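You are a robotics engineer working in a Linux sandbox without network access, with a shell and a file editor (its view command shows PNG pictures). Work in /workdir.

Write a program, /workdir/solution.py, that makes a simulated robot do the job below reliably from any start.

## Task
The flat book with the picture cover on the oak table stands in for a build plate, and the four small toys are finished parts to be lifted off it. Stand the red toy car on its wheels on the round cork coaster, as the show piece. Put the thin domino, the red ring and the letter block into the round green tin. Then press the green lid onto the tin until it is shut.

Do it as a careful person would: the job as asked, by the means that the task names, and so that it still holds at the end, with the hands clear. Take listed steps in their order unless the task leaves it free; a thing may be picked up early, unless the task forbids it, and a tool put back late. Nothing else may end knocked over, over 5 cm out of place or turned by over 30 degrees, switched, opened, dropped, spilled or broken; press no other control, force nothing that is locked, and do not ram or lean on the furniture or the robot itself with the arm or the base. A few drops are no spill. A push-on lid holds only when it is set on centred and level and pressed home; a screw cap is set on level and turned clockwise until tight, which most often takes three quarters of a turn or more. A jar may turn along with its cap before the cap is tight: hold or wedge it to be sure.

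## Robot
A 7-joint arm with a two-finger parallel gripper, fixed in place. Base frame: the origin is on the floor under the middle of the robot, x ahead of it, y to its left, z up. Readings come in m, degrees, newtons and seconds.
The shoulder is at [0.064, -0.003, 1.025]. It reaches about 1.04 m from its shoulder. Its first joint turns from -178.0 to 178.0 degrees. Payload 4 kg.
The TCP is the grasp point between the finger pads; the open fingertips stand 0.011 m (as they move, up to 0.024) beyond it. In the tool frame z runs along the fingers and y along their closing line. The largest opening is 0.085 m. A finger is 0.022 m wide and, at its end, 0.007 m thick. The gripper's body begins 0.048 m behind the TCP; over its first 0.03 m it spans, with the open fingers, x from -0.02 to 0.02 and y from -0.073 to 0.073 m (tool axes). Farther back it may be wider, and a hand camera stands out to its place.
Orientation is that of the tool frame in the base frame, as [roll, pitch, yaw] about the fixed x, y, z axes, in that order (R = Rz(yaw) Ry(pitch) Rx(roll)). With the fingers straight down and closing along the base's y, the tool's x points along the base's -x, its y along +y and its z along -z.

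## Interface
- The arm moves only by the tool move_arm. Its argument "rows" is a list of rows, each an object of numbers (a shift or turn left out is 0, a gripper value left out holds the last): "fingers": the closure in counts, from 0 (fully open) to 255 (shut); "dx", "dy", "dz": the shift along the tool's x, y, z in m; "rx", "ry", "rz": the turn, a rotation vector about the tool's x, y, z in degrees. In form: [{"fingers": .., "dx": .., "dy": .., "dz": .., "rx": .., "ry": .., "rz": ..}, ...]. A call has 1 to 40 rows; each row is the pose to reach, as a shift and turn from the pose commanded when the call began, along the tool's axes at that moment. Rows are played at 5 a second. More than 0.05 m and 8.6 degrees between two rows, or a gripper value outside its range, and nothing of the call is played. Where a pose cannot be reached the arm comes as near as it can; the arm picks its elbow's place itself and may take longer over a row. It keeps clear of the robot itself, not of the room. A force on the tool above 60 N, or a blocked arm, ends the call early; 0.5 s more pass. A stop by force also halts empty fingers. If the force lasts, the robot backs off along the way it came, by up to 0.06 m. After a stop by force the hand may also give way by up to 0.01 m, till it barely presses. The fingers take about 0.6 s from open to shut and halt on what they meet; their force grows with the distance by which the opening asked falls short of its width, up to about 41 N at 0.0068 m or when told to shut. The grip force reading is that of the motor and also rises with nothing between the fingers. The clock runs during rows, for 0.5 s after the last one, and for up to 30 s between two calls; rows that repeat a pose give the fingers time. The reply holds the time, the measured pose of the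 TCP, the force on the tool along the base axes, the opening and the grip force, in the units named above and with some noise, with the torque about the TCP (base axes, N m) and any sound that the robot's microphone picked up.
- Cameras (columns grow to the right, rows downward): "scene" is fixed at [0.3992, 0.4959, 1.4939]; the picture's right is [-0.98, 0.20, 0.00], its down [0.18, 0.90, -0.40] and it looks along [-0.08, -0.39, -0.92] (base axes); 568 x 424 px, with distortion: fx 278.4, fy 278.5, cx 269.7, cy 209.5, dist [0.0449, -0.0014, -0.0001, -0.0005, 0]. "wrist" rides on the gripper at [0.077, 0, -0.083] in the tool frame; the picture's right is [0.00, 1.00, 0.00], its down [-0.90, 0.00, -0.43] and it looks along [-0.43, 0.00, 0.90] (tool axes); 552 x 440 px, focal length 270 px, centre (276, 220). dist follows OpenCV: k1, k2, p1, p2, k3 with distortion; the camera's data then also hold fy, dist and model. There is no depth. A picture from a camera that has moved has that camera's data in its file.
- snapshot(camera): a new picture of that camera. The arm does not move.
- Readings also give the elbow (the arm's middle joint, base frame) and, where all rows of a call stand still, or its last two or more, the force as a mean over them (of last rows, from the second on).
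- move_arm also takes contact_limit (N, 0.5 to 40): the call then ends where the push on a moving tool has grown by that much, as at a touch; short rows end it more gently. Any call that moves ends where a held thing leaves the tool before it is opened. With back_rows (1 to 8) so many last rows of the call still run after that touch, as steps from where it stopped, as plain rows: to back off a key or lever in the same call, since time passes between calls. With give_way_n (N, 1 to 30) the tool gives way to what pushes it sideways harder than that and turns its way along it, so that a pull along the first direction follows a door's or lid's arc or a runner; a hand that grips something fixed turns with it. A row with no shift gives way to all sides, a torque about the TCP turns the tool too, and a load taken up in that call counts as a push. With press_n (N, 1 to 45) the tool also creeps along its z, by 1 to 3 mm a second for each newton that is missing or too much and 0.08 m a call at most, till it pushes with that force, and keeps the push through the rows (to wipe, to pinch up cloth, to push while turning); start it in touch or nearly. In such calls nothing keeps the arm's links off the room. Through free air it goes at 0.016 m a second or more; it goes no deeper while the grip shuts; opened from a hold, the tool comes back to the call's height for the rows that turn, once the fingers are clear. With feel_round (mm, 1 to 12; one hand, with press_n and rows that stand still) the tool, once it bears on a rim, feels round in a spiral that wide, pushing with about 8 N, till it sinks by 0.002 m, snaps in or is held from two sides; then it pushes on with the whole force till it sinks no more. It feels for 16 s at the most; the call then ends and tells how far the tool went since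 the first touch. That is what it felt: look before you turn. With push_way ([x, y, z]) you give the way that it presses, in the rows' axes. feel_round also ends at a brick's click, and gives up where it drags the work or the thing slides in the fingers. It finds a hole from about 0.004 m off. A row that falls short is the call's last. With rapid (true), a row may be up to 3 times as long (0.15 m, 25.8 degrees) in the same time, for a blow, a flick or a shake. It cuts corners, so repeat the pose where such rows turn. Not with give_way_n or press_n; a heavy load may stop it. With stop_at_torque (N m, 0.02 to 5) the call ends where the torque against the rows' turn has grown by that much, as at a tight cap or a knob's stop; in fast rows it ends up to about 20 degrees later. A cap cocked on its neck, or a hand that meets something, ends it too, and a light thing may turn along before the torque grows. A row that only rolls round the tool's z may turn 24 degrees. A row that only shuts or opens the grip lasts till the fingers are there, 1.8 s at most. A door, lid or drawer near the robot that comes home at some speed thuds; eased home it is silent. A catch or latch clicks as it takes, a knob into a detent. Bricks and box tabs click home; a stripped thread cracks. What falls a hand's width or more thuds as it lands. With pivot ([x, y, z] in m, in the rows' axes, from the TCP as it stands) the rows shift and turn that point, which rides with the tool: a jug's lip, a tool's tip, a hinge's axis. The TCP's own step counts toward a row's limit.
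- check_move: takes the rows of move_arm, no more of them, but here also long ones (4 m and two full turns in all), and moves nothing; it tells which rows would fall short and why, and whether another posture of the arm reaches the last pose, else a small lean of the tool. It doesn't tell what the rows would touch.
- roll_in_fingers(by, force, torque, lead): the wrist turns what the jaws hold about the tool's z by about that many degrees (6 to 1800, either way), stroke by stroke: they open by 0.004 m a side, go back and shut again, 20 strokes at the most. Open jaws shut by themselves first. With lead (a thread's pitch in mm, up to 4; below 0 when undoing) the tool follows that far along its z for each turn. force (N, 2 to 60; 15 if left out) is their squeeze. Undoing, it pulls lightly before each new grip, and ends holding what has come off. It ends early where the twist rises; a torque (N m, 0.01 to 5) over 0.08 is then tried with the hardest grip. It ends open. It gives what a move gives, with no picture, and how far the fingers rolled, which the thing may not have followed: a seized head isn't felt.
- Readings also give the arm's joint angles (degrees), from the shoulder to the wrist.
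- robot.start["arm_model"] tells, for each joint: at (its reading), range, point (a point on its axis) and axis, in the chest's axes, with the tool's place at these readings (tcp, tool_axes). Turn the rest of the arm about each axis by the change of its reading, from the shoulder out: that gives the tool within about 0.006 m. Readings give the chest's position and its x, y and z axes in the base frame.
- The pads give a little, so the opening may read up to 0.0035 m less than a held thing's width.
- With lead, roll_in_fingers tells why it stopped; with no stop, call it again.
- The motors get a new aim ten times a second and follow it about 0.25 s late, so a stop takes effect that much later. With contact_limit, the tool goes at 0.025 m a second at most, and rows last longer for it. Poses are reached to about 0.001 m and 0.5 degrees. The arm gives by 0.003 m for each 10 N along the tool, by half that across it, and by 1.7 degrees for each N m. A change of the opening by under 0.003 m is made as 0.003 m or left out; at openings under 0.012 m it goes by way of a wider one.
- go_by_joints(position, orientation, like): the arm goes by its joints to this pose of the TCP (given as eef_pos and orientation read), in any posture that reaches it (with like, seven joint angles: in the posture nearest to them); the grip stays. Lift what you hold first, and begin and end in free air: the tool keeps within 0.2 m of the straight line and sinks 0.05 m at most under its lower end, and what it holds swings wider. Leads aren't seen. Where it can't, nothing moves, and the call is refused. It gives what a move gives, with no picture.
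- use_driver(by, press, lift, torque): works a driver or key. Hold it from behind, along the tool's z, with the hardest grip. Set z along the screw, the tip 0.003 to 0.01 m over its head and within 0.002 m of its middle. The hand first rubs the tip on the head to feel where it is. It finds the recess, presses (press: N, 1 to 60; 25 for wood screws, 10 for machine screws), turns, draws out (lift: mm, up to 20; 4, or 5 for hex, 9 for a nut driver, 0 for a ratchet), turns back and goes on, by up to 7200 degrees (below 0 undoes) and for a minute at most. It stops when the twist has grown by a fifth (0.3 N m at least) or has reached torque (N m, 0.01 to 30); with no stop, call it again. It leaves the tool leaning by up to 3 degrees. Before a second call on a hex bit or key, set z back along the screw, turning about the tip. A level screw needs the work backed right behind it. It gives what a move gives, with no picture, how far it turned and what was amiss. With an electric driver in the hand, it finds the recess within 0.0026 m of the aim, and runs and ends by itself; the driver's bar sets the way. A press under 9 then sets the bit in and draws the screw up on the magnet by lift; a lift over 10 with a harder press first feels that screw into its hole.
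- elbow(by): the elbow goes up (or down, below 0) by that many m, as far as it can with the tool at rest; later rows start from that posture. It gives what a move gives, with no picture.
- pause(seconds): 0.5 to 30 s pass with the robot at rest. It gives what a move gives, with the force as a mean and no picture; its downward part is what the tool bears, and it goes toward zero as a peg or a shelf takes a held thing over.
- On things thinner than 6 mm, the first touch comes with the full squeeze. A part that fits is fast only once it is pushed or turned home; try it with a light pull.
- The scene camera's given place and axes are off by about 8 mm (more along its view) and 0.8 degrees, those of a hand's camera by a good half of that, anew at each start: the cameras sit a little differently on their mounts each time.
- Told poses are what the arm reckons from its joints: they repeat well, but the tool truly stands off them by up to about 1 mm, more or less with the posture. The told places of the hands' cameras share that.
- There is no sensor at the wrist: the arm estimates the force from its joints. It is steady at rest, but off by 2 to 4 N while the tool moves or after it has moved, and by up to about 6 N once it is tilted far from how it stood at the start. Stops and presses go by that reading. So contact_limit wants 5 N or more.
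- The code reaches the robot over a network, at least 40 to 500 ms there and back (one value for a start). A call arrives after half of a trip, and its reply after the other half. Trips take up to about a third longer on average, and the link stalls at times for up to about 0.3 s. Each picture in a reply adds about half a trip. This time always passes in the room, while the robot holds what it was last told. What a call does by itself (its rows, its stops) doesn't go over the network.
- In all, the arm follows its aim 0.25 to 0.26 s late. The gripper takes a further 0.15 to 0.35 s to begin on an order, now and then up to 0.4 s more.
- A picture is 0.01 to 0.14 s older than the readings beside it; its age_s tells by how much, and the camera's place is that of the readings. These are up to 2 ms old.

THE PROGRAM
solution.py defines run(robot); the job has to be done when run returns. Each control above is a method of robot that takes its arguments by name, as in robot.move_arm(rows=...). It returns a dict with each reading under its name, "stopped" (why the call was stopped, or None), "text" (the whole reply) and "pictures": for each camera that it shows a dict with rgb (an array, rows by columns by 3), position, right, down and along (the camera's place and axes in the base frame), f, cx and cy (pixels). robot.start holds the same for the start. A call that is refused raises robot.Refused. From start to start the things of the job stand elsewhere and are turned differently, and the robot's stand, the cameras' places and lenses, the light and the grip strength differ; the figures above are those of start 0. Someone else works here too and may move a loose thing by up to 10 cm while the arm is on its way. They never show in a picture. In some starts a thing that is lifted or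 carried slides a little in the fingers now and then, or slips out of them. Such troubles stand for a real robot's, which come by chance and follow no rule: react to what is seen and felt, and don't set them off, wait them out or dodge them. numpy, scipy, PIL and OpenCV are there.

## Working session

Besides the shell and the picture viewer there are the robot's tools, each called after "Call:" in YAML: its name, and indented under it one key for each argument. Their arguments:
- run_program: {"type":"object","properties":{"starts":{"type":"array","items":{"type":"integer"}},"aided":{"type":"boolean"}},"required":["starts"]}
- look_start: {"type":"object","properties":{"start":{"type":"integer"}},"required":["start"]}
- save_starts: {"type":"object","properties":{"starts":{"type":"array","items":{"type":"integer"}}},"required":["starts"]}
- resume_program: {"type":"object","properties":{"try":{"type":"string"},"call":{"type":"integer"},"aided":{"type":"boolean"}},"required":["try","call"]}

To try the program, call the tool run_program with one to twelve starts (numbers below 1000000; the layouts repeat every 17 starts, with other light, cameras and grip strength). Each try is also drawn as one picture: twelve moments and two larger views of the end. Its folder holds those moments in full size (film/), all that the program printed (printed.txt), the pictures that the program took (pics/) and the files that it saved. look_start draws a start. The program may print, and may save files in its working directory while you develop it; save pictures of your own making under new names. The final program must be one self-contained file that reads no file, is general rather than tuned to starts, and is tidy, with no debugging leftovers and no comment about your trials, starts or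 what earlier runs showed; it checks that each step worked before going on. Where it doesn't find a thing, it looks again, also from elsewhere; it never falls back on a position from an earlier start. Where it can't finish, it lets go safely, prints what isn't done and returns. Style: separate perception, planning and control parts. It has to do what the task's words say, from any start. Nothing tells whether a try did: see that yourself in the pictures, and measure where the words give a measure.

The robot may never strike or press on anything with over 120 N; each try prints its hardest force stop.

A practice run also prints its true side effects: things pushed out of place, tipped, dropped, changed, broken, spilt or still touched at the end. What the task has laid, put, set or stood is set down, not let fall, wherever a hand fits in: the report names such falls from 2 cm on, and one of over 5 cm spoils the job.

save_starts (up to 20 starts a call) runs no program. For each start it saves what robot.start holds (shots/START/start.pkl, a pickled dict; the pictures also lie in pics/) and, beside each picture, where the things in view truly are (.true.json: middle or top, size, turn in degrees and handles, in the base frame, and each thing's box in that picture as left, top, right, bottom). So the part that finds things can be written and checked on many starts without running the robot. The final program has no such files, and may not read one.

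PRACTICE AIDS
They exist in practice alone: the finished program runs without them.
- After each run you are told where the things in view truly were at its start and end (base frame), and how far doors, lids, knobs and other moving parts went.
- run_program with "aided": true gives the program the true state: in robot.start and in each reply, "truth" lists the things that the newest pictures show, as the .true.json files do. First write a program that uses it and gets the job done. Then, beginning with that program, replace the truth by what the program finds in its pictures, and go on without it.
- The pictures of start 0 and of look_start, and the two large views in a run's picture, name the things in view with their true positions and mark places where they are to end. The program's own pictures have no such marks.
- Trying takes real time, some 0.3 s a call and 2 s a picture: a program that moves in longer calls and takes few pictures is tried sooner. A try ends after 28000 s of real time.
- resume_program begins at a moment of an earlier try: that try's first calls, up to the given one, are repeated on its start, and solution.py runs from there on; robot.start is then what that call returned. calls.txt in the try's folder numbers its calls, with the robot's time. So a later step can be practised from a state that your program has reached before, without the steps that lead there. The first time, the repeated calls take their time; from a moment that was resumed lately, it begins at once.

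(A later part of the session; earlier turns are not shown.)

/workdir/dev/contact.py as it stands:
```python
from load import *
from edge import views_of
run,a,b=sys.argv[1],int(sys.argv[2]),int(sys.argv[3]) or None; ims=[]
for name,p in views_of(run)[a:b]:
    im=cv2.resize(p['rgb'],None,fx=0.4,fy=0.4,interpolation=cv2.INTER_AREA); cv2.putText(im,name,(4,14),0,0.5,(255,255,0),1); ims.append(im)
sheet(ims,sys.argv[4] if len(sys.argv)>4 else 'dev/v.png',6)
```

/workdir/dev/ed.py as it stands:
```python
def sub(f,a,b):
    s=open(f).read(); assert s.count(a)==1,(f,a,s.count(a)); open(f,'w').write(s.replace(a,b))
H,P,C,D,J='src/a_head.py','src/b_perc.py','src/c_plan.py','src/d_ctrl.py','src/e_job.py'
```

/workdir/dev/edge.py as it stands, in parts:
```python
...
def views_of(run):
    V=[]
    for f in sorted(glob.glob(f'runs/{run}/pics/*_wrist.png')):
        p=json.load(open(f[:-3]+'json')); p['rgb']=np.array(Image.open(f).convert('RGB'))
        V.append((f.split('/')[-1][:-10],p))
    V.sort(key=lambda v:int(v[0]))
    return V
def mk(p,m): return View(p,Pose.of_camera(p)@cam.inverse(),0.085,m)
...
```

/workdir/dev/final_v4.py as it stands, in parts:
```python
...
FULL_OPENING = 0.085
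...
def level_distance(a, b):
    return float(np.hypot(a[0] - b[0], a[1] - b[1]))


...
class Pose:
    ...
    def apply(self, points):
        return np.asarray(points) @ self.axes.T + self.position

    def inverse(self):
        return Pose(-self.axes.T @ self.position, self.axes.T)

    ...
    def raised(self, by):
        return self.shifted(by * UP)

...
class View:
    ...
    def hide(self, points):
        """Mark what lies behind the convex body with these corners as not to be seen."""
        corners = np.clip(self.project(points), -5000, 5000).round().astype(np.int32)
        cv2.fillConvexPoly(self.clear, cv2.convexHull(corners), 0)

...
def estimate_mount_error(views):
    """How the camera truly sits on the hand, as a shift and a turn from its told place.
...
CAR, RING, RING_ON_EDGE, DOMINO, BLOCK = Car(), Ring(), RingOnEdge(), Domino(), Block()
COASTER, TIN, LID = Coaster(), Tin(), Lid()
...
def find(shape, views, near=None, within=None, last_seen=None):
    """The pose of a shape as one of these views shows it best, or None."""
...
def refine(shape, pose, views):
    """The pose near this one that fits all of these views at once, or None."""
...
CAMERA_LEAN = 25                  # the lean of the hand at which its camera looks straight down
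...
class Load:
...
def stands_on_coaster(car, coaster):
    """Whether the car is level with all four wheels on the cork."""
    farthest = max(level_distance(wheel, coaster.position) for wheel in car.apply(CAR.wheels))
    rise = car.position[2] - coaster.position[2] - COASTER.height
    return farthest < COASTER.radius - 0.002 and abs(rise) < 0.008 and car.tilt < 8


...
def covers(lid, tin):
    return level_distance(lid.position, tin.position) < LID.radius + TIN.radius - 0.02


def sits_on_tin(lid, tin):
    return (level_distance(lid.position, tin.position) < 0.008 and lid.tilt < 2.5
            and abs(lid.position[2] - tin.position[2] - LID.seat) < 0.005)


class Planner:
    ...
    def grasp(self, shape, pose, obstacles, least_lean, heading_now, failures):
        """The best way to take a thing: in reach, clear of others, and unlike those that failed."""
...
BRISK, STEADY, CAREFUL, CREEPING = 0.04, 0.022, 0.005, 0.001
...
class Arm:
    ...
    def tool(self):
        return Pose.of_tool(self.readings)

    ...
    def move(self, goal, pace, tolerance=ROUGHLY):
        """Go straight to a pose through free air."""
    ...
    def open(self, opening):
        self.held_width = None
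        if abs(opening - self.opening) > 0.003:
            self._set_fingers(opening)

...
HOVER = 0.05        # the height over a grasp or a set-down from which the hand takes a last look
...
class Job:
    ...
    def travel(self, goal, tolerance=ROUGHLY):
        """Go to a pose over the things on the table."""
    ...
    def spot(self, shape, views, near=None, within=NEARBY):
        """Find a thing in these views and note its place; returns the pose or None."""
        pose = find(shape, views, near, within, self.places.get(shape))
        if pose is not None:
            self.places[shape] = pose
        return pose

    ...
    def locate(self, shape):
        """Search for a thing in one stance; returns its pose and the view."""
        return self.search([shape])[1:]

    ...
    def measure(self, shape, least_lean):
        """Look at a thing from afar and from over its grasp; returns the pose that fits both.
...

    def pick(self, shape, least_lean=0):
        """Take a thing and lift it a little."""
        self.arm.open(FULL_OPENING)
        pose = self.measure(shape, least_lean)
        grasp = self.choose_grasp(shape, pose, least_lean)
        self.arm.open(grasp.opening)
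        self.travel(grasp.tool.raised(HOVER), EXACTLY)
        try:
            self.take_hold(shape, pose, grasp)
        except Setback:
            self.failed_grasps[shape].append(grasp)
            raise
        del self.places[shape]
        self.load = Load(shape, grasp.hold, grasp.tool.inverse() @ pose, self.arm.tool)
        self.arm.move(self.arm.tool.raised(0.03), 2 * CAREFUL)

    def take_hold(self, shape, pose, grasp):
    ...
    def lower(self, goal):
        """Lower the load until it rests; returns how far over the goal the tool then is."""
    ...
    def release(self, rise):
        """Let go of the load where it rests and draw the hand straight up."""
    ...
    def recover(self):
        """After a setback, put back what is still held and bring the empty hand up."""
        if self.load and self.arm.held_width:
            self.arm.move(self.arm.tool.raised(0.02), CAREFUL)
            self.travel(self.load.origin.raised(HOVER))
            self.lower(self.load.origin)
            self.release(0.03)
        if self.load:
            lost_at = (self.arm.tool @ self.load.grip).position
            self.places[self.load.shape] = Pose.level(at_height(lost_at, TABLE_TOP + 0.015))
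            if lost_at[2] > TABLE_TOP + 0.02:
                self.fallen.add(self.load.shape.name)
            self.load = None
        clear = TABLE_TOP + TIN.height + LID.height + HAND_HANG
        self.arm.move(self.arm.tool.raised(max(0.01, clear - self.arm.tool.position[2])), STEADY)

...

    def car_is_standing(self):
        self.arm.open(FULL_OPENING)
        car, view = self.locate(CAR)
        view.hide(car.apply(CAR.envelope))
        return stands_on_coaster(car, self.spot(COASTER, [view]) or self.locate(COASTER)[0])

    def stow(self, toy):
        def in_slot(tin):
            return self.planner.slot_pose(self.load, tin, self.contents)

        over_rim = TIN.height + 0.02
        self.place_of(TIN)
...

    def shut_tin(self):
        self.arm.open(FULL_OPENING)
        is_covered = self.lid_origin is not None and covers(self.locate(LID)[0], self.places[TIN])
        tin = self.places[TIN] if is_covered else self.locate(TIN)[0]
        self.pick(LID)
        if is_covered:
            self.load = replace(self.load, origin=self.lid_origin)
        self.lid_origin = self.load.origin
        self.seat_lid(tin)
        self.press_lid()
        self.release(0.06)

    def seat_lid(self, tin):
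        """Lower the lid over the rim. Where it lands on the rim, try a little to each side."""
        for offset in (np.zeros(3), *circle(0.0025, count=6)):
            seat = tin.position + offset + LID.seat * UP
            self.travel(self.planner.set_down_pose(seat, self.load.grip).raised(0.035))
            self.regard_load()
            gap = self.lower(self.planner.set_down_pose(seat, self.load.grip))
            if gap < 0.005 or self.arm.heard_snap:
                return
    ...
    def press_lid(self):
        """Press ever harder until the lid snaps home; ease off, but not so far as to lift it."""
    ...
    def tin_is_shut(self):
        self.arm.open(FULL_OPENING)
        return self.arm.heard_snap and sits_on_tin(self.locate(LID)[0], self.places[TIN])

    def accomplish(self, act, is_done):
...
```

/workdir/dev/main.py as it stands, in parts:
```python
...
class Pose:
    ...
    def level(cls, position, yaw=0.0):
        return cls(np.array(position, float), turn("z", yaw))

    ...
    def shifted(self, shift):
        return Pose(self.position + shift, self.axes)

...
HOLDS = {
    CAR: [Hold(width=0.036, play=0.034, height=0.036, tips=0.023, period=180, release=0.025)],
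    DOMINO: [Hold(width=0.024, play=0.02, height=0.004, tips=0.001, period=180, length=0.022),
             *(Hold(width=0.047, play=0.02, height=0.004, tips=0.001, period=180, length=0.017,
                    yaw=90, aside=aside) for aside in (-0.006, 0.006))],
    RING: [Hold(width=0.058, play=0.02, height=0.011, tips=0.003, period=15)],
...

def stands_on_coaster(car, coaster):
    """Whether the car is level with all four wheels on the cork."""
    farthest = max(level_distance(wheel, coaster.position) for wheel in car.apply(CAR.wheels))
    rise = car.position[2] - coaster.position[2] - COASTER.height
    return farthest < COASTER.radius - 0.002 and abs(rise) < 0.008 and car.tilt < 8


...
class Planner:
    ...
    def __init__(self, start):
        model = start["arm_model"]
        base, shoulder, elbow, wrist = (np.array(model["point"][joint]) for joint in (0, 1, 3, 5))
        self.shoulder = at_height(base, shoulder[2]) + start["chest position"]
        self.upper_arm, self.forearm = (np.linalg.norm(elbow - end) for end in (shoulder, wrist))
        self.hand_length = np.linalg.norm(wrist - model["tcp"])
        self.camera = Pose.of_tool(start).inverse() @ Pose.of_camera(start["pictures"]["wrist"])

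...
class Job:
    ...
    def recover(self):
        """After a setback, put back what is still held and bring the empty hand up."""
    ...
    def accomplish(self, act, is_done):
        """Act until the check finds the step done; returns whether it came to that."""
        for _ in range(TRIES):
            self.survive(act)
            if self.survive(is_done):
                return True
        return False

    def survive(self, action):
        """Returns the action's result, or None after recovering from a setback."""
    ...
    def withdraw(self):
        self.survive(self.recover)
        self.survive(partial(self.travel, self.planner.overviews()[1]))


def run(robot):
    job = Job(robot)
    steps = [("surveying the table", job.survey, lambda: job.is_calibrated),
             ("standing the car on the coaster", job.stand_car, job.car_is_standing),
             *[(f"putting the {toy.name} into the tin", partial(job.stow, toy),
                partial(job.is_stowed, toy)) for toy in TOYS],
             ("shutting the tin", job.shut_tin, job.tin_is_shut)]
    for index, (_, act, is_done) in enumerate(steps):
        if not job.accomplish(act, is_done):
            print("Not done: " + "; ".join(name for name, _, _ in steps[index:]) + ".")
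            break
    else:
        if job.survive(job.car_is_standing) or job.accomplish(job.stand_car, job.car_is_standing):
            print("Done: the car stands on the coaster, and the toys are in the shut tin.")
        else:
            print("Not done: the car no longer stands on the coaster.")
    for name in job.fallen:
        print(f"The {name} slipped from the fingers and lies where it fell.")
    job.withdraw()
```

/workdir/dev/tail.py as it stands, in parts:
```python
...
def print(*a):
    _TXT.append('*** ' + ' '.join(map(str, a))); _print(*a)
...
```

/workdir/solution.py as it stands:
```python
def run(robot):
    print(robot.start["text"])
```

```bash
cd /workdir && cp dev/final_v4.py solution.py && python - <<'E'
import sys; sys.path.insert(0,'dev')
from ed import *
sub(J,'''    def pick(self, shape, least_lean=0):
        """Take a thing and lift it a little."""
        self.arm.open(FULL_OPENING)
''','''    def pick(self, shape, least_lean=0):
        """Take a thing and lift it a little."""
        self.take(shape, least_lean)
        self.arm.move(self.arm.tool.raised(0.03), 2 * CAREFUL)

    def take(self, shape, least_lean=0):
        """Find a thing and grip it where it rests."""
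        self.arm.open(FULL_OPENING)
''')
sub(J,'''        self.load = Load(shape, grasp.hold, grasp.tool.inverse() @ pose, self.arm.tool)
        self.arm.move(self.arm.tool.raised(0.03), 2 * CAREFUL)
''','''        self.load = Load(shape, grasp.hold, grasp.tool.inverse() @ pose, self.arm.tool)
''')
sub(J,'''        if self.load and self.arm.held_width:
            self.arm.move(self.arm.tool.raised(0.02), CAREFUL)
            self.travel(self.load.origin.raised(HOVER))
            self.lower(self.load.origin)
            self.release(0.03)
''','''        if self.load and self.arm.held_width:
            is_fast_on_tin = self.load.shape is LID and self.arm.heard_snap
            if not is_fast_on_tin:
                self.arm.move(self.arm.tool.raised(0.02), CAREFUL)
                self.travel(self.load.origin.raised(HOVER))
                self.lower(self.load.origin)
            self.release(0.03)
''')
sub(J,'''    def car_is_standing(self):
        self.arm.open(FULL_OPENING)
        car, view = self.locate(CAR)
        view.hide(car.apply(CAR.envelope))
        return stands_on_coaster(car, self.spot(COASTER, [view]) or self.locate(COASTER)[0])
''','''    def car_is_standing(self):
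        """One view may mislead, so a car that seems to stand askew is measured from two."""
        self.arm.open(FULL_OPENING)
        car, view = self.locate(CAR)
        view.hide(car.apply(CAR.envelope))
        coaster = self.spot(COASTER, [view]) or self.locate(COASTER)[0]
        if level_distance(car.position, coaster.position) > COASTER.radius:
            return False
        return (stands_on_coaster(car, coaster)
                or stands_on_coaster(self.measure(CAR, CAMERA_LEAN), coaster))
''')
sub(J,'''    def shut_tin(self):
        self.arm.open(FULL_OPENING)
        is_covered = self.lid_origin is not None and covers(self.locate(LID)[0], self.places[TIN])
        tin = self.places[TIN] if is_covered else self.locate(TIN)[0]
        self.pick(LID)
        if is_covered:
            self.load = replace(self.load, origin=self.lid_origin)
        self.lid_origin = self.load.origin
        self.seat_lid(tin)
        self.press_lid()
        self.release(0.06)
''','''    def shut_tin(self):
        """Put the lid on and press it. One that has fallen into its seat only wants pressing."""
        if self.arm.heard_snap:
            self.take(LID)
        else:
            self.put_lid_on()
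        self.press_lid()
        self.release(0.06)

    def put_lid_on(self):
        self.arm.open(FULL_OPENING)
        is_covered = self.lid_origin is not None and covers(self.locate(LID)[0], self.places[TIN])
        tin = self.places[TIN] if is_covered else self.locate(TIN)[0]
        self.take(LID)
        if is_covered:
            self.load = replace(self.load, origin=self.lid_origin)
        self.lid_origin = self.load.origin
        self.arm.move(self.arm.tool.raised(0.03), 2 * CAREFUL)
        self.seat_lid(tin)
''')
sub(J,'''        return self.arm.heard_snap and sits_on_tin(self.locate(LID)[0], self.places[TIN])
''','''        return (self.arm.heard_snap and LID.name not in self.fallen
                and sits_on_tin(self.locate(LID)[0], self.places[TIN]))
''')
E
cat dev/build.sh; cat > dev/t33.py <<'E'
from load import *
from edge import views_of,mk
from multiprocessing import Pool
def work(d):
    V=views_of(d[5:]); m,n=estimate_mount_error([mk(p,np.zeros(6)) for _,p in V[1:7]])
    v=mk(V[-1][1],m); car=find(CAR,[v])
    if not car: return d,None
    v.hide(car.apply(CAR.envelope)); co=find(COASTER,[v])
    if not co: return d,None
    return d,(1000*max(level_distance(w,co.position) for w in car.apply(CAR.wheels)),1000*(car.position[2]-co.position[2]-0.006),car.tilt)
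if __name__=='__main__':
    R=Pool(2).map(work,sorted(glob.glob('runs/03[5679]_*')))
    a=np.array([r for _,r in R if r]); print(len(R),len(a)); print(np.percentile(a,[0,5,50,95,100],axis=0))
    V=views_of('039_start166'); D=dict(V); m,n=estimate_mount_error([mk(p,np.zeros(6)) for _,p in V[1:7]])
    f,c=mk(D['073'],m),mk(D['076'],m); p=refine(CAR,find(CAR,[c]),[f,c]); print(p.position,p.tilt)
    f=mk(D['071'],m); p=refine(CAR,find(CAR,[c]),[f,c]); print(p.position,p.tilt)
E
OMP_NUM_THREADS=1 python dev/t33.py
```

```text
#!/bin/bash
cd /workdir
cat src/[a-e]_*.py > dev/main.py
if [ "$1" = final ]; then cp dev/main.py solution.py; else cat dev/main.py dev/tail.py $1 > solution.py; fi
python -c "import solution" && wc -l solution.py
48 48
[[43.6384 -2.8731  0.    ]
 [43.8352 -2.1592  0.    ]
 [44.7056 -0.5663  0.    ]
 [46.8361  0.9437  0.    ]
 [47.3867  1.8064  0.0001]]
[0.4549 0.6624 0.7646] 4.615118439278356e-05
[0.4549 0.6624 0.7646] 4.59374653850514e-05
```

```bash
cd /workdir && python - <<'E'
import sys; sys.path.insert(0,'dev')
from ed import *
sub(C,'''def stands_on_coaster(car, coaster):
    """Whether the car is level with all four wheels on the cork."""''','''def stands_on_coaster(car, coaster, margin):
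    """Whether the car is level with all four wheels on the cork, that far from its edge."""''')
sub(C,'farthest < COASTER.radius - 0.002 and','farthest < COASTER.radius - margin and')
sub(J,'def car_is_standing(self):','def car_is_standing(self, margin=0.002):')
sub(J,'''        return (stands_on_coaster(car, coaster)
                or stands_on_coaster(self.measure(CAR, CAMERA_LEAN), coaster))''','''        return (stands_on_coaster(car, coaster, margin)
                or stands_on_coaster(self.measure(CAR, CAMERA_LEAN), coaster, margin))''')
sub(J,'''        if job.survive(job.car_is_standing) or job.accomplish(job.stand_car, job.car_is_standing):
''','''        car_still_stands = partial(job.car_is_standing, margin=0.0)
        if job.survive(car_still_stands) or job.accomplish(job.stand_car, car_still_stands):
''')
from load import *
from edge import views_of,mk
V=views_of('039_start172'); m,n=estimate_mount_error([mk(p,np.zeros(6)) for _,p in V[1:7]])
open('dev/hook172.py','w').write(f'''

def run(robot):
    job = Job(robot); job.mount_error = np.array({m.tolist()})
    job.places = {{TIN: Pose.level([0.47,-0.155,0.76]), CAR: Pose.level([0.525,0.603,0.766],74), COASTER: Pose.level([0.526,0.604,0.76])}}
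    job.arm.heard_snap = True
    job.lid_origin = job.arm.tool.shifted(np.array([0.3,0.2,-0.07]))
    job.load = Load(LID, HOLDS[LID][0], job.arm.tool.inverse() @ Pose.level([0.47,-0.155,0.835]), job.lid_origin)
    job.recover()
    print("shut at once:", job.survive(job.tin_is_shut), job.fallen)
    press = job.arm.press_down
    def logged(f):
        press(f); print("press", f, job.arm.readings["force"], job.arm.tool.position, job.arm.heard_snap)
    job.arm.press_down = logged
    print("accomplished:", job.accomplish(job.shut_tin, job.tin_is_shut), job.fallen)
    print("car, forced second look:", job.survive(partial(job.car_is_standing, margin=0.02)), job.places[CAR].position, job.places[CAR].tilt)
    print("car:", job.survive(partial(job.car_is_standing, margin=0.0)))
    job.withdraw()
''')
E
cat src/[a-e]_*.py dev/hook172.py > solution.py; sed -i 's/self.camera = Pose.of_tool(start).inverse() @ Pose.of_camera(start\["pictures"\]\["wrist"\])/self.camera = Pose.of_tool(start).inverse() @ Pose.of_camera(start["pictures"]["wrist"])/' solution.py; cat dev/hook.py | head -30
```

```text
def _run(robot):
    job = Job(robot); job.mount_error = np.array([0.0013,-0.0014,0.002,-0.0038,0.001,-0.0059]); job.is_calibrated = True
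    job.places = {CAR: Pose.level([0.526,0.605,0.766],75), COASTER: Pose.level([0.526,0.604,0.76]), TIN: Pose.level([0.47,-0.155,0.76]),
                  BLOCK: Pose.level([0.575,0.19,0.775],90), LID: Pose.level([0.77,0.06,0.76]), DOMINO: Pose.level([0.513,-0.172,0.764],-21),
                  RING: Pose.level(at_height(job.arm.tool.position, 0.775))}
    job.contents = {DOMINO: job.places[DOMINO].shifted(-job.places[TIN].position)}
    print(job.survive(partial(job.is_stowed, RING)))
    for toy in (RING, BLOCK):
        print(toy.name, job.accomplish(partial(job.stow, toy), partial(job.is_stowed, toy)))
    print(job.accomplish(job.shut_tin, job.tin_is_shut)); job.withdraw()
```

```bash
cd /workdir && tail -32 dev/tail.py; sed -i 's/^def run(robot):/def _run(robot):/' dev/hook172.py; dev/build.sh dev/hook172.py
```

```text
def _err(shape, p):
    t = _truth(shape)
    if t is None: return ''
    if p is None: return f' TRUE {t[0].round(3).tolist()} {t[1]} {t[2]}'
    return f' err {((p.position - t[0]) * 1000).round(1).tolist()} tyaw {t[1]} ttilt {t[2]}'
_find, _fit, _init, _run, _print, _JOB = find, fit, Job.__init__, run, print, []
def find(shape, views, near=None, within=None, last_seen=None):
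    t = time.time(); p = _find(shape, views, near, within, last_seen)
    _LOG[-1].setdefault('finds', []).append((shape.name, near, within, p and (p.position, p.axes)))
    _TXT.append(f'   find {shape.name} {_fmt(p)}{_err(shape, p)} ({time.time() - t:.1f}s)')
    return p
def fit(shape, guess, views, *a, **k):
    s = _fit(shape, guess, views, *a, **k)
    if isinstance(_sys._getframe(1).f_locals.get('self'), Job):
        _TXT.append(f'   fit{len(views)} {shape.name} {_fmt(s.pose)} sup {s.support:.2f} seen {s.seen:.2f} guess {_fmt(guess)}{_err(shape, s.pose)}')
    return s
_refine = refine
def refine(shape, pose, views):
    p = _refine(shape, pose, views); _TXT.append(f'   fit2 {shape.name} {_fmt(p)} {"UNREFINED" if p is None else ""}{_err(shape, p)}')
    return p
def _new_init(self, robot):
    _JOB[:] = [self]; _init(self, robot)
Job.__init__ = _new_init
def print(*a):
    _TXT.append('*** ' + ' '.join(map(str, a))); _print(*a)
def run(robot):
    try:
        _run(_Spy(robot))
    except Exception:
        _TXT.append(traceback.format_exc()); raise
    finally:
        pickle.dump(_LOG, open('log.pkl', 'wb')); open('log.txt', 'w').write('\n'.join(_TXT) + '\n')
1660 solution.py
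```

Call:
resume_program:
  try: "039_start172"
  call: 152

```text
start 172: the program ran to its end; ended at 317 s after 31 calls; force stops 0; side effects: none; picture: runs/041_start172/film.png
truly, at the start (base frame, m): toy car middle [0.48, 0.225, 0.811], turned 90.0 degrees; coaster middle [0.526, 0.604, 0.763], turned -99.0 degrees; red ring middle [0.575, 0.31, 0.786], turned 90.0 degrees; games tin middle [0.47, -0.155, 0.802], turned -29.0 degrees; letter block middle [0.575, 0.19, 0.792], turned 90.0 degrees; domino middle [0.48, 0.335, 0.779], turned 90.0 degrees; rear axle of the toy car middle [0.48, 0.189, 0.791], turned to -0.0 degrees (shut 0.0, open 360.0); front axle of the toy car middle [0.48, 0.261, 0.791], turned to -0.0 degrees (shut 0.0, open 360.0); book middle [0.53, 0.26, 0.767], turned 90.0 degrees
truly, at the end (base frame, m): toy car middle [0.525, 0.603, 0.802], turned 74.0 degrees; coaster middle [0.526, 0.604, 0.763], turned -99.0 degrees; games tin middle [0.47, -0.156, 0.802], turned -29.0 degrees; book middle [0.53, 0.26, 0.767], turned 90.0 degrees; lid middle [0.47, -0.156, 0.848], turned 61.0 degrees
truly, parts that move: rear axle of the toy car turns from 0 (shut) to 360 (open) degrees: -0 at the start, -1.5 to -0 on the way, -1.5 at the end; front axle of the toy car turns from 0 (shut) to 360 (open) degrees: -0 at the start, -0 to 0.2 on the way, 0.2 at the end; right table drawer slides from 0 (shut) to 330 (open) mm: 0 at the start, 0 to 0 on the way, 0 at the end; left table drawer slides from 0 (shut) to 330 (open) mm: 0 at the start, 0 to 0 on the way, 0 at the end; remote power key slides from 0 (shut) to 2 (open) mm: -0 at the start, -0 to -0 on the way, -0 at the end; remote louder key slides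 from 0 (shut) to 2 (open) mm: -0 at the start, -0 to -0 on the way, -0 at the end; remote channel key slides from 0 (shut) to 2 (open) mm: -0 at the start, -0 to -0 on the way, -0 at the end; remote quieter key slides from 0 (shut) to 2 (open) mm: -0 at the start, -0 to -0 on the way, -0 at the end
shut at once: False {'lid'}
press 15 [-3.1, 0.7, 13.3] [ 0.4693 -0.1552  0.8739] True
press 10 [-2.4, 0.4, 11.7] [ 0.4694 -0.1552  0.8739] True
accomplished: True set()
car, forced second look: False [0.52467938 0.60338944 0.76514644] 5.2567780087969366e-05
car: True
```

```bash
cd /workdir && dev/build.sh final && cp solution.py dev/final_v5.py && awk 'length>100' solution.py | wc -l; python dev/contact.py 039_start174 13 25
```

```text
1573 solution.py
0
```

View /workdir/dev/v.png

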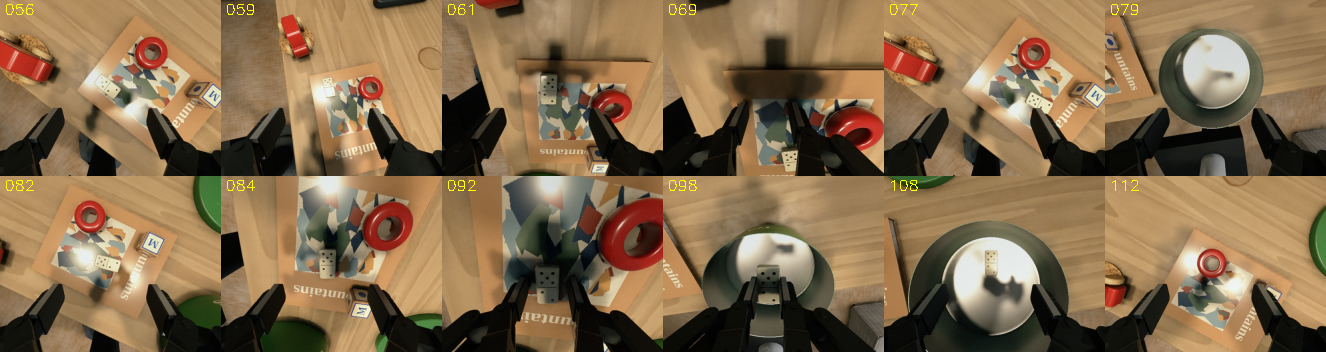

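Call:
run_program:
  starts: [177,178,179,180,181,182,183,184,185,186,187,188]

```text
start 177: the program ran to its end; ended at 269 s after 138 calls; force stops 0; side effects: none; picture: runs/042_start177/film.png
truly, at the start (base frame, m): toy car middle [0.38, 0.225, 0.811], turned 90.0 degrees; coaster middle [0.328, 0.5, 0.763], turned -119.0 degrees; red ring middle [0.475, 0.31, 0.786], turned 90.0 degrees; games tin middle [0.438, -0.19, 0.802], turned -170.0 degrees; letter block middle [0.475, 0.19, 0.792], turned 90.0 degrees; domino middle [0.38, 0.335, 0.779], turned 90.0 degrees; mug middle [0.65, -0.26, 0.807], turned -120.0 degrees; teaspoon middle [0.64, -0.14, 0.767], turned 170.0 degrees
truly, at the end (base frame, m): toy car middle [0.329, 0.497, 0.802], turned 107.0 degrees; coaster middle [0.328, 0.5, 0.763], turned -119.0 degrees; games tin middle [0.439, -0.191, 0.802], turned -170.0 degrees; book middle [0.43, 0.26, 0.767], turned 90.0 degrees; lid middle [0.439, -0.191, 0.848], turned 58.0 degrees; teaspoon middle [0.64, -0.14, 0.767], turned 170.0 degrees
truly, parts that move: kettle lid turns from 0 (shut) to 82 (open) degrees: -0 at the start, -0 to -0 on the way, -0 at the end; rear axle of the toy car turns from 0 (shut) to 360 (open) degrees: -0 at the start, -9.2 to 0.6 on the way, -9.2 at the end; front axle of the toy car turns from 0 (shut) to 360 (open) degrees: -0 at the start, -6.6 to 0.7 on the way, -6.6 at the end; remote power key slides from 0 (shut) to 2 (open) mm: -0 at the start, -0 to -0 on the way, -0 at the end; remote louder key slides from 0 (shut) to 2 (open) mm: -0 at the start, -0 to -0 on the way, -0 at the end; remote channel key slides from 0 (shut) to 2 (open) mm: -0 at the start, -0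 to -0 on the way, -0 at the end; right table drawer slides from 0 (shut) to 330 (open) mm: 0 at the start, 0 to 0 on the way, 0 at the end; left table drawer slides from 0 (shut) to 330 (open) mm: 0 at the start, 0 to 0 on the way, 0 at the end
Done: the car stands on the coaster, and the toys are in the shut tin.

start 178: the program ran to its end; ended at 357 s after 181 calls; force stops 0; side effects: none; picture: runs/042_start178/film.png
truly, at the start (base frame, m): toy car middle [0.43, 0.225, 0.811], turned 90.0 degrees; coaster middle [0.535, 0.717, 0.763], turned -177.0 degrees; red ring middle [0.525, 0.31, 0.786], turned 90.0 degrees; games tin middle [0.447, -0.143, 0.802], turned -18.0 degrees; letter block middle [0.525, 0.19, 0.792], turned 90.0 degrees; domino middle [0.43, 0.335, 0.779], turned 90.0 degrees; front axle of the toy car middle [0.43, 0.261, 0.791], turned to -0.0 degrees (shut 0.0, open 360.0); rear axle of the toy car middle [0.43, 0.189, 0.791], turned to -0.0 degrees (shut 0.0, open 360.0); book middle [0.48, 0.26, 0.767], turned 90.0 degrees
truly, at the end (base frame, m): toy car middle [0.533, 0.716, 0.802], turned 63.0 degrees; coaster middle [0.535, 0.717, 0.763], turned -177.0 degrees; games tin middle [0.448, -0.143, 0.802], turned -18.0 degrees; book middle [0.48, 0.26, 0.767], turned 90.0 degrees; lid middle [0.448, -0.143, 0.848], turned 67.0 degrees; teaspoon middle [0.69, -0.14, 0.767], turned 170.0 degrees
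truly, parts that move: front axle of the toy car turns from 0 (shut) to 360 (open) degrees: -0 at the start, -0 to 48.1 on the way, 47.3 at the end; rear axle of the toy car turns from 0 (shut) to 360 (open) degrees: -0 at the start, -0 to 45.4 on the way, 42.3 at the end; remote power key slides from 0 (shut) to 2 (open) mm: -0 at the start, -0 to -0 on the way, -0 at the end; remote louder key slides from 0 (shut) to 2 (open) mm: -0 at the start, -0 to -0 on the way, -0 at the end; remote quieter key slides from 0 (shut) to 2 (open) mm: -0 at the start, -0 to -0 on the way, -0 at the end; remote channel key slides from 0 (shut) to 2 (open) mm: -0 at the start, -0 to -0 on the way, -0 at the end; right table drawer slides from 0 (shut) to 330 (open) mm: 0 at the start, 0 to 0 on the way, 0 at the end; left table drawer slides from 0 (shut) to 330 (open) mm: 0 at the start, 0 to 0 on the way, 0 at the end
Setback: the thing slipped out of the fingers.
Setback: the thing slipped out of the fingers.
Done: the car stands on the coaster, and the toys are in the shut tin.

start 179: the program ran to its end; ended at 259 s after 145 calls; force stops 0; side effects: none; picture: runs/042_start179/film.png
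truly, at the start (base frame, m): toy car middle [0.43, 0.225, 0.811], turned 90.0 degrees; coaster middle [0.549, 0.539, 0.763], turned -168.0 degrees; red ring middle [0.525, 0.31, 0.786], turned 90.0 degrees; games tin middle [0.424, -0.117, 0.802], turned -120.0 degrees; letter block middle [0.525, 0.19, 0.792], turned 90.0 degrees; domino middle [0.43, 0.335, 0.779], turned 90.0 degrees; front axle of the toy car middle [0.43, 0.261, 0.791], turned to -0.0 degrees (shut 0.0, open 360.0); rear axle of the toy car middle [0.43, 0.189, 0.791], turned to -0.0 degrees (shut 0.0, open 360.0); book middle [0.48, 0.26, 0.767], turned 90.0 degrees; remote power key middle [0.65, 0.572, 0.784], slid to -0.0 (shut 0.0, open 0.002)
truly, at the end (base frame, m): toy car middle [0.55, 0.54, 0.802], turned 79.0 degrees; coaster middle [0.549, 0.539, 0.763], turned -168.0 degrees; games tin middle [0.425, -0.117, 0.802], turned -120.0 degrees; book middle [0.48, 0.26, 0.767], turned 90.0 degrees; lid middle [0.425, -0.117, 0.848], turned 67.0 degrees; teaspoon middle [0.69, -0.14, 0.767], turned 170.0 degrees
truly, parts that move: front axle of the toy car turns from 0 (shut) to 360 (open) degrees: -0 at the start, -0 to 1.4 on the way, 0.5 at the end; rear axle of the toy car turns from 0 (shut) to 360 (open) degrees: -0 at the start, -0 to 2.3 on the way, 1.8 at the end; remote power key slides from 0 (shut) to 2 (open) mm: -0 at the start, -0 to -0 on the way, -0 at the end; remote louder key slides from 0 (shut) to 2 (open) mm: -0 at the start, -0 to -0 on the way, -0 at the end; right table drawer slides from 0 (shut) to 330 (open) mm: 0 at the start, 0 to 0 on the way, 0 at the end; left table drawer slides from 0 (shut) to 330 (open) mm: 0 at the start, 0 to 0 on the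 way, 0 at the end; remote channel key slides from 0 (shut) to 2 (open) mm: -0 at the start, -0 to -0 on the way, -0 at the end; remote quieter key slides from 0 (shut) to 2 (open) mm: -0 at the start, -0 to -0 on the way, -0 at the end
Done: the car stands on the coaster, and the toys are in the shut tin.

start 180: the program ran to its end; ended at 286 s after 143 calls; force stops 0; side effects: none; picture: runs/042_start180/film.png
truly, at the start (base frame, m): toy car middle [0.38, 0.225, 0.811], turned 90.0 degrees; coaster middle [0.461, 0.71, 0.763], turned 156.0 degrees; red ring middle [0.475, 0.31, 0.786], turned 90.0 degrees; games tin middle [0.434, 0.025, 0.802], turned 1.0 degrees; letter block middle [0.475, 0.19, 0.792], turned 90.0 degrees; domino middle [0.38, 0.335, 0.779], turned 90.0 degrees; rear axle of the toy car middle [0.38, 0.189, 0.791], turned to -0.0 degrees (shut 0.0, open 360.0); front axle of the toy car middle [0.38, 0.261, 0.791], turned to -0.0 degrees (shut 0.0, open 360.0); book middle [0.43, 0.26, 0.767], turned 90.0 degrees
truly, at the end (base frame, m): toy car middle [0.462, 0.71, 0.802], turned 73.0 degrees; coaster middle [0.461, 0.71, 0.763], turned 156.0 degrees; games tin middle [0.435, 0.025, 0.802], turned 1.0 degrees; lid middle [0.435, 0.025, 0.848], turned 88.0 degrees; book middle [0.43, 0.26, 0.767], turned 90.0 degrees; teaspoon middle [0.64, -0.14, 0.767], turned 170.0 degrees
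truly, parts that move: rear axle of the toy car turns from 0 (shut) to 360 (open) degrees: -0 at the start, -1 to 0.3 on the way, -1 at the end; front axle of the toy car turns from 0 (shut) to 360 (open) degrees: -0 at the start, -0 to 3.6 on the way, 2.8 at the end; kettle lid turns from 0 (shut) to 82 (open) degrees: -0 at the start, -0 to -0 on the way, -0 at the end; remote power key slides from 0 (shut) to 2 (open) mm: -0 at the start, -0 to -0 on the way, -0 at the end; remote louder key slides from 0 (shut) to 2 (open) mm: -0 at the start, -0 to -0 on the way, -0 at the end; remote channel key slides from 0 (shut) to 2 (open) mm: -0 at the start, -0 to -0 on the way, -0 at the end; right table drawer slides from 0 (shut) to 330 (open) mm: 0 at the start, 0 to 0 on the way, 0 at the end; left table drawer slides from 0 (shut) to 330 (open) mm: 0 at the start, 0 to 0 on the way, 0 at the end
Done: the car stands on the coaster, and the toys are in the shut tin.

start 181: the program ran to its end; ended at 252 s after 143 calls; force stops 0; side effects: none; picture: runs/042_start181/film.png
truly, at the start (base frame, m): toy car middle [0.48, 0.225, 0.811], turned 90.0 degrees; coaster middle [0.507, 0.603, 0.763], turned -169.0 degrees; red ring middle [0.575, 0.31, 0.786], turned 90.0 degrees; games tin middle [0.493, -0.058, 0.802], turned -155.0 degrees; letter block middle [0.575, 0.19, 0.792], turned 90.0 degrees; domino middle [0.48, 0.335, 0.779], turned 90.0 degrees; front axle of the toy car middle [0.48, 0.261, 0.791], turned to -0.0 degrees (shut 0.0, open 360.0); rear axle of the toy car middle [0.48, 0.189, 0.791], turned to -0.0 degrees (shut 0.0, open 360.0); book middle [0.53, 0.26, 0.767], turned 90.0 degrees
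truly, at the end (base frame, m): toy car middle [0.508, 0.604, 0.802], turned 85.0 degrees; coaster middle [0.507, 0.603, 0.763], turned -169.0 degrees; games tin middle [0.494, -0.058, 0.802], turned -155.0 degrees; lid middle [0.494, -0.058, 0.848], turned 78.0 degrees; book middle [0.53, 0.26, 0.767], turned 90.0 degrees
truly, parts that move: front axle of the toy car turns from 0 (shut) to 360 (open) degrees: -0 at the start, -0 to 9.5 on the way, 9.5 at the end; rear axle of the toy car turns from 0 (shut) to 360 (open) degrees: -0 at the start, -0 to 8.6 on the way, 8.6 at the end; remote power key slides from 0 (shut) to 2 (open) mm: -0 at the start, -0 to -0 on the way, -0 at the end; right table drawer slides from 0 (shut) to 330 (open) mm: 0 at the start, 0 to 0 on the way, 0 at the end; left table drawer slides from 0 (shut) to 330 (open) mm: 0 at the start, 0 to 0 on the way, 0 at the end; remote louder key slides from 0 (shut) to 2 (open) mm: -0 at the start, -0 to -0 on the way, -0 at the end; remote channel key slides from 0 (shut) to 2 (open) mm: -0 at the start, -0 to -0 on the way, -0 at the end; remote quieter key slides from 0 (shut) to 2 (open) mm: -0 at the start, -0 to -0 on the way, -0 at the end
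Done: the car stands on the coaster, and the toys are in the shut tin.

start 182: the program ran to its end; ended at 376 s after 179 calls; force stops 0; side effects: none; picture: runs/042_start182/film.png
truly, at the start (base frame, m): toy car middle [0.48, 0.275, 0.811], turned 90.0 degrees; coaster middle [0.433, 0.513, 0.763], turned -41.0 degrees; red ring middle [0.575, 0.36, 0.786], turned 90.0 degrees; games tin middle [0.505, -0.072, 0.802], turned -53.0 degrees; letter block middle [0.575, 0.24, 0.792], turned 90.0 degrees; domino middle [0.48, 0.385, 0.779], turned 90.0 degrees; front axle of the toy car middle [0.48, 0.311, 0.791], turned to -0.0 degrees (shut 0.0, open 360.0); rear axle of the toy car middle [0.48, 0.239, 0.791], turned to -0.0 degrees (shut 0.0, open 360.0); book middle [0.53, 0.31, 0.767], turned 90.0 degrees
truly, at the end (base frame, m): toy car middle [0.432, 0.514, 0.802], turned 99.0 degrees; coaster middle [0.433, 0.513, 0.763], turned -41.0 degrees; games tin middle [0.506, -0.072, 0.802], turned -53.0 degrees; lid middle [0.506, -0.072, 0.848], turned 73.0 degrees; book middle [0.53, 0.31, 0.767], turned 90.0 degrees; teaspoon middle [0.74, -0.09, 0.767], turned 170.0 degrees
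truly, parts that move: front axle of the toy car turns from 0 (shut) to 360 (open) degrees: -0 at the start, -0.4 to 5.9 on the way, 5.9 at the end; rear axle of the toy car turns from 0 (shut) to 360 (open) degrees: -0 at the start, -8.9 to 0.3 on the way, -8.9 at the end; remote power key slides from 0 (shut) to 2 (open) mm: -0 at the start, -0 to -0 on the way, -0 at the end; remote louder key slides from 0 (shut) to 2 (open) mm: -0 at the start, -0 to -0 on the way, -0 at the end; remote quieter key slides from 0 (shut) to 2 (open) mm: -0 at the start, -0 to -0 on the way, -0 at the end; remote channel key slides from 0 (shut) to 2 (open) mm: -0 at the start, -0 to -0 on the way, -0 at the end; right table drawer slides from 0 (shut) to 330 (open) mm: 0 at the start, 0 to 0 on the way, 0 at the end; left table drawer slides from 0 (shut) to 330 (open) mm: 0 at the start, 0 to 0 on the way, 0 at the end
Setback: the thing slipped out of the fingers.
Setback: the thing slipped out of the fingers.
Done: the car stands on the coaster, and the toys are in the shut tin.

start 183: the program ran to its end; ended at 285 s after 161 calls; force stops 0; side effects: none; picture: runs/042_start183/film.png
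truly, at the start (base frame, m): toy car middle [0.38, 0.225, 0.811], turned 90.0 degrees; coaster middle [0.455, 0.659, 0.763], turned 29.0 degrees; red ring middle [0.475, 0.31, 0.786], turned 90.0 degrees; games tin middle [0.453, 0.018, 0.802], turned 2.0 degrees; letter block middle [0.475, 0.19, 0.792], turned 90.0 degrees; domino middle [0.38, 0.335, 0.779], turned 90.0 degrees; rear axle of the toy car middle [0.38, 0.189, 0.791], turned to -0.0 degrees (shut 0.0, open 360.0); front axle of the toy car middle [0.38, 0.261, 0.791], turned to -0.0 degrees (shut 0.0, open 360.0); book middle [0.43, 0.26, 0.767], turned 90.0 degrees
truly, at the end (base frame, m): toy car middle [0.456, 0.659, 0.802], turned 79.0 degrees; coaster middle [0.455, 0.659, 0.763], turned 29.0 degrees; games tin middle [0.454, 0.018, 0.802], turned 2.0 degrees; lid middle [0.454, 0.018, 0.848], turned 87.0 degrees; book middle [0.43, 0.26, 0.767], turned 90.0 degrees; teaspoon middle [0.64, -0.14, 0.767], turned 170.0 degrees
truly, parts that move: rear axle of the toy car turns from 0 (shut) to 360 (open) degrees: -0 at the start, -0.1 to 0.6 on the way, -0.1 at the end; front axle of the toy car turns from 0 (shut) to 360 (open) degrees: -0 at the start, -2.2 to 0.4 on the way, -2.2 at the end; kettle lid turns from 0 (shut) to 82 (open) degrees: -0 at the start, -0 to -0 on the way, -0 at the end; remote power key slides from 0 (shut) to 2 (open) mm: -0 at the start, -0 to -0 on the way, -0 at the end; remote louder key slides from 0 (shut) to 2 (open) mm: -0 at the start, -0 to -0 on the way, -0 at the end; remote channel key slides from 0 (shut) to 2 (open) mm: -0 at the start, -0 to -0 on the way, -0 at the end; remote mute key slides from 0 (shut) to 2 (open) mm: -0 at the start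, -0 to -0 on the way, -0 at the end; remote quieter key slides from 0 (shut) to 2 (open) mm: -0 at the start, -0 to -0 on the way, -0 at the end
Setback: the fingers did not catch the red ring.
Done: the car stands on the coaster, and the toys are in the shut tin.

start 184: the program ran to its end; ended at 409 s after 207 calls; force stops 0; side effects: none; picture: runs/042_start184/film.png
truly, at the start (base frame, m): toy car middle [0.48, 0.225, 0.811], turned 90.0 degrees; coaster middle [0.562, 0.661, 0.763], turned -102.0 degrees; red ring middle [0.575, 0.31, 0.786], turned 90.0 degrees; games tin middle [0.471, -0.077, 0.802], turned 20.0 degrees; letter block middle [0.575, 0.19, 0.792], turned 90.0 degrees; domino middle [0.48, 0.335, 0.779], turned 90.0 degrees; rear axle of the toy car middle [0.48, 0.189, 0.791], turned to -0.0 degrees (shut 0.0, open 360.0); teaspoon middle [0.74, -0.14, 0.767], turned 170.0 degrees
truly, at the end (base frame, m): toy car middle [0.56, 0.658, 0.802], turned 63.0 degrees; coaster middle [0.562, 0.661, 0.763], turned -102.0 degrees; games tin middle [0.472, -0.077, 0.802], turned 20.0 degrees; lid middle [0.472, -0.077, 0.848], turned 72.0 degrees; book middle [0.53, 0.26, 0.767], turned 90.0 degrees
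truly, parts that move: rear axle of the toy car turns from 0 (shut) to 360 (open) degrees: -0 at the start, -8.9 to -0 on the way, -8.9 at the end; front axle of the toy car turns from 0 (shut) to 360 (open) degrees: -0 at the start, -10 to 0.1 on the way, -10 at the end; remote power key slides from 0 (shut) to 2 (open) mm: -0 at the start, -0 to -0 on the way, -0 at the end; remote louder key slides from 0 (shut) to 2 (open) mm: -0 at the start, -0 to -0 on the way, -0 at the end; right table drawer slides from 0 (shut) to 330 (open) mm: 0 at the start, 0 to 0 on the way, 0 at the end; left table drawer slides from 0 (shut) to 330 (open) mm: 0 at the start, 0 to 0 on the way, 0 at the end; remote channel key slides from 0 (shut) to 2 (open) mm: -0 at the start, -0 to -0 on the way, -0 at the end; remote quieter key slides from 0 (shut) to 2 (open) mm: -0 at the start, -0 to -0 on the way, -0 at the end
Setback: the thing has shifted in the fingers.
Setback: the thing slipped out of the fingers.
Done: the car stands on the coaster, and the toys are in the shut tin.

start 185: the program ran to its end; ended at 298 s after 167 calls; force stops 0; side effects: none; picture: runs/042_start185/film.png
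truly, at the start (base frame, m): toy car middle [0.43, 0.275, 0.811], turned 90.0 degrees; coaster middle [0.499, 0.69, 0.763], turned 121.0 degrees; red ring middle [0.525, 0.36, 0.786], turned 90.0 degrees; games tin middle [0.427, -0.013, 0.802], turned 4.0 degrees; letter block middle [0.525, 0.24, 0.792], turned 90.0 degrees; domino middle [0.43, 0.385, 0.779], turned 90.0 degrees; rear axle of the toy car middle [0.43, 0.239, 0.791], turned to -0.0 degrees (shut 0.0, open 360.0); front axle of the toy car middle [0.43, 0.311, 0.791], turned to -0.0 degrees (shut 0.0, open 360.0); book middle [0.48, 0.31, 0.767], turned 90.0 degrees
truly, at the end (base frame, m): toy car middle [0.498, 0.687, 0.802], turned 71.0 degrees; coaster middle [0.499, 0.69, 0.763], turned 121.0 degrees; games tin middle [0.428, -0.013, 0.802], turned 4.0 degrees; lid middle [0.428, -0.013, 0.848], turned 78.0 degrees; book middle [0.48, 0.31, 0.767], turned 90.0 degrees; teaspoon middle [0.69, -0.09, 0.767], turned 170.0 degrees
truly, parts that move: rear axle of the toy car turns from 0 (shut) to 360 (open) degrees: -0 at the start, -11.4 to 0.1 on the way, -11.4 at the end; front axle of the toy car turns from 0 (shut) to 360 (open) degrees: -0 at the start, -7.7 to 0.3 on the way, -7.7 at the end; remote power key slides from 0 (shut) to 2 (open) mm: -0 at the start, -0 to -0 on the way, -0 at the end; remote louder key slides from 0 (shut) to 2 (open) mm: -0 at the start, -0 to -0 on the way, -0 at the end; right table drawer slides from 0 (shut) to 330 (open) mm: 0 at the start, 0 to 0 on the way, 0 at the end; left table drawer slides from 0 (shut) to 330 (open) mm: 0 at the start, 0 to 0 on the way, 0 at the end; remote channel key slides from 0 (shut) to 2 (open) mm: -0 at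 the start, -0 to -0 on the way, -0 at the end; remote quieter key slides from 0 (shut) to 2 (open) mm: -0 at the start, -0 to -0 on the way, -0 at the end
Setback: the thing slipped out of the fingers.
Done: the car stands on the coaster, and the toys are in the shut tin.

start 186: the program ran to its end; ended at 316 s after 159 calls; force stops 0; side effects: none; picture: runs/042_start186/film.png
truly, at the start (base frame, m): toy car middle [0.48, 0.275, 0.811], turned 90.0 degrees; coaster middle [0.714, 0.499, 0.763], turned -142.0 degrees; red ring middle [0.575, 0.36, 0.786], turned 90.0 degrees; games tin middle [0.482, -0.152, 0.802], turned -1.0 degrees; letter block middle [0.575, 0.24, 0.792], turned 90.0 degrees; domino middle [0.48, 0.385, 0.779], turned 90.0 degrees; rear axle of the toy car middle [0.48, 0.239, 0.791], turned to -0.0 degrees (shut 0.0, open 360.0); front axle of the toy car middle [0.48, 0.311, 0.791], turned to -0.0 degrees (shut 0.0, open 360.0); book middle [0.53, 0.31, 0.767], turned 90.0 degrees
truly, at the end (base frame, m): toy car middle [0.714, 0.5, 0.802], turned 48.0 degrees; coaster middle [0.714, 0.499, 0.763], turned -142.0 degrees; games tin middle [0.484, -0.151, 0.802], turned -1.0 degrees; book middle [0.53, 0.31, 0.767], turned 90.0 degrees; lid middle [0.484, -0.151, 0.848], turned 62.0 degrees; teaspoon middle [0.74, -0.09, 0.767], turned 170.0 degrees
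truly, parts that move: rear axle of the toy car turns from 0 (shut) to 360 (open) degrees: -0 at the start, -0 to 9.2 on the way, 9.2 at the end; front axle of the toy car turns from 0 (shut) to 360 (open) degrees: -0 at the start, -0 to 6.2 on the way, 6.2 at the end; right table drawer slides from 0 (shut) to 330 (open) mm: 0 at the start, 0 to 0 on the way, 0 at the end; left table drawer slides from 0 (shut) to 330 (open) mm: 0 at the start, 0 to 0 on the way, 0 at the end; remote power key slides from 0 (shut) to 2 (open) mm: -0 at the start, -0 to -0 on the way, -0 at the end; remote louder key slides from 0 (shut) to 2 (open) mm: -0 at the start, -0 to -0 on the way, -0 at the end; remote quieter key slides from 0 (shut) to 2 (open) mm: -0 at the start, -0 to -0 on the way, -0 at the end; remote channel key slides from 0 (shut) to 2 (open) mm: -0 at the start, -0 to -0 on the way, -0 at the end
Done: the car stands on the coaster, and the toys are in the shut tin.

start 187: the program ran to its end; ended at 304 s after 140 calls; force stops 0; side effects: none; picture: runs/042_start187/film.png
truly, at the start (base frame, m): toy car middle [0.43, 0.225, 0.811], turned 90.0 degrees; coaster middle [0.432, 0.455, 0.763], turned 23.0 degrees; red ring middle [0.525, 0.31, 0.786], turned 90.0 degrees; games tin middle [0.417, -0.192, 0.802], turned 161.0 degrees; letter block middle [0.525, 0.19, 0.792], turned 90.0 degrees; domino middle [0.43, 0.335, 0.779], turned 90.0 degrees; front axle of the toy car middle [0.43, 0.261, 0.791], turned to -0.0 degrees (shut 0.0, open 360.0); rear axle of the toy car middle [0.43, 0.189, 0.791], turned to -0.0 degrees (shut 0.0, open 360.0); book middle [0.48, 0.26, 0.767], turned 90.0 degrees
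truly, at the end (base frame, m): toy car middle [0.432, 0.456, 0.802], turned 95.0 degrees; coaster middle [0.432, 0.455, 0.763], turned 23.0 degrees; games tin middle [0.418, -0.192, 0.802], turned 161.0 degrees; book middle [0.48, 0.26, 0.767], turned 90.0 degrees; lid middle [0.418, -0.192, 0.848], turned 57.0 degrees; teaspoon middle [0.69, -0.14, 0.767], turned 170.0 degrees; rear axle of the toy car middle [0.436, 0.421, 0.782], turned to 9.2 degrees (shut 0.0, open 360.0)
truly, parts that move: front axle of the toy car turns from 0 (shut) to 360 (open) degrees: -0 at the start, -0 to 8.4 on the way, 8.4 at the end; rear axle of the toy car turns from 0 (shut) to 360 (open) degrees: -0 at the start, -0 to 9.2 on the way, 9.2 at the end; remote power key slides from 0 (shut) to 2 (open) mm: -0 at the start, -0 to -0 on the way, -0 at the end; right table drawer slides from 0 (shut) to 330 (open) mm: 0 at the start, 0 to 0 on the way, 0 at the end; left table drawer slides from 0 (shut) to 330 (open) mm: 0 at the start, 0 to 0 on the way, 0 at the end; kettle switch turns from 0 (shut) to 14 (open) degrees: 0 at the start, 0 to 0 on the way, 0 at the end
Done: the car stands on the coaster, and the toys are in the shut tin.

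start 188: the program ran to its end; ended at 252 s after 142 calls; force stops 0; side effects: none; picture: runs/042_start188/film.png
truly, at the start (base frame, m): toy car middle [0.38, 0.225, 0.811], turned 90.0 degrees; coaster middle [0.463, 0.464, 0.763], turned 130.0 degrees; red ring middle [0.475, 0.31, 0.786], turned 90.0 degrees; games tin middle [0.405, -0.222, 0.802], turned -120.0 degrees; letter block middle [0.475, 0.19, 0.792], turned 90.0 degrees; domino middle [0.38, 0.335, 0.779], turned 90.0 degrees; rear axle of the toy car middle [0.38, 0.189, 0.791], turned to -0.0 degrees (shut 0.0, open 360.0); front axle of the toy car middle [0.38, 0.261, 0.791], turned to -0.0 degrees (shut 0.0, open 360.0); book middle [0.43, 0.26, 0.767], turned 90.0 degrees; lid middle [0.67, 0.06, 0.777], turned 90.0 degrees; teaspoon middle [0.64, -0.14, 0.767], turned 170.0 degrees
truly, at the end (base frame, m): toy car middle [0.463, 0.466, 0.802], turned 94.0 degrees; coaster middle [0.463, 0.464, 0.763], turned 130.0 degrees; games tin middle [0.406, -0.222, 0.802], turned -120.0 degrees; book middle [0.43, 0.26, 0.767], turned 90.0 degrees; teaspoon middle [0.64, -0.14, 0.767], turned 170.0 degrees; rear axle of the toy car middle [0.466, 0.43, 0.782], turned to 9.2 degrees (shut 0.0, open 360.0)
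truly, parts that move: rear axle of the toy car turns from 0 (shut) to 360 (open) degrees: -0 at the start, -0 to 9.2 on the way, 9.2 at the end; front axle of the toy car turns from 0 (shut) to 360 (open) degrees: -0 at the start, -0 to 8.9 on the way, 8.9 at the end; kettle lid turns from 0 (shut) to 82 (open) degrees: -0 at the start, -0 to -0 on the way, -0 at the end; remote power key slides from 0 (shut) to 2 (open) mm: -0 at the start, -0 to -0 on the way, -0 at the end; remote louder key slides from 0 (shut) to 2 (open) mm: -0 at the start, -0 to -0 on the way, -0 at the end; remote channel key slides from 0 (shut) to 2 (open) mm: -0 at the start, -0 to -0 on the way, -0 at the end; remote quieter key slides from 0 (shut) to 2 (open) mm: -0 at the start, -0 to -0 on the way, -0 at the end; right table drawer slides from 0 (shut) to 330 (open) mm: 0 at the start, 0 to 0 on the way, 0 at the end
Done: the car stands on the coaster, and the toys are in the shut tin.
```

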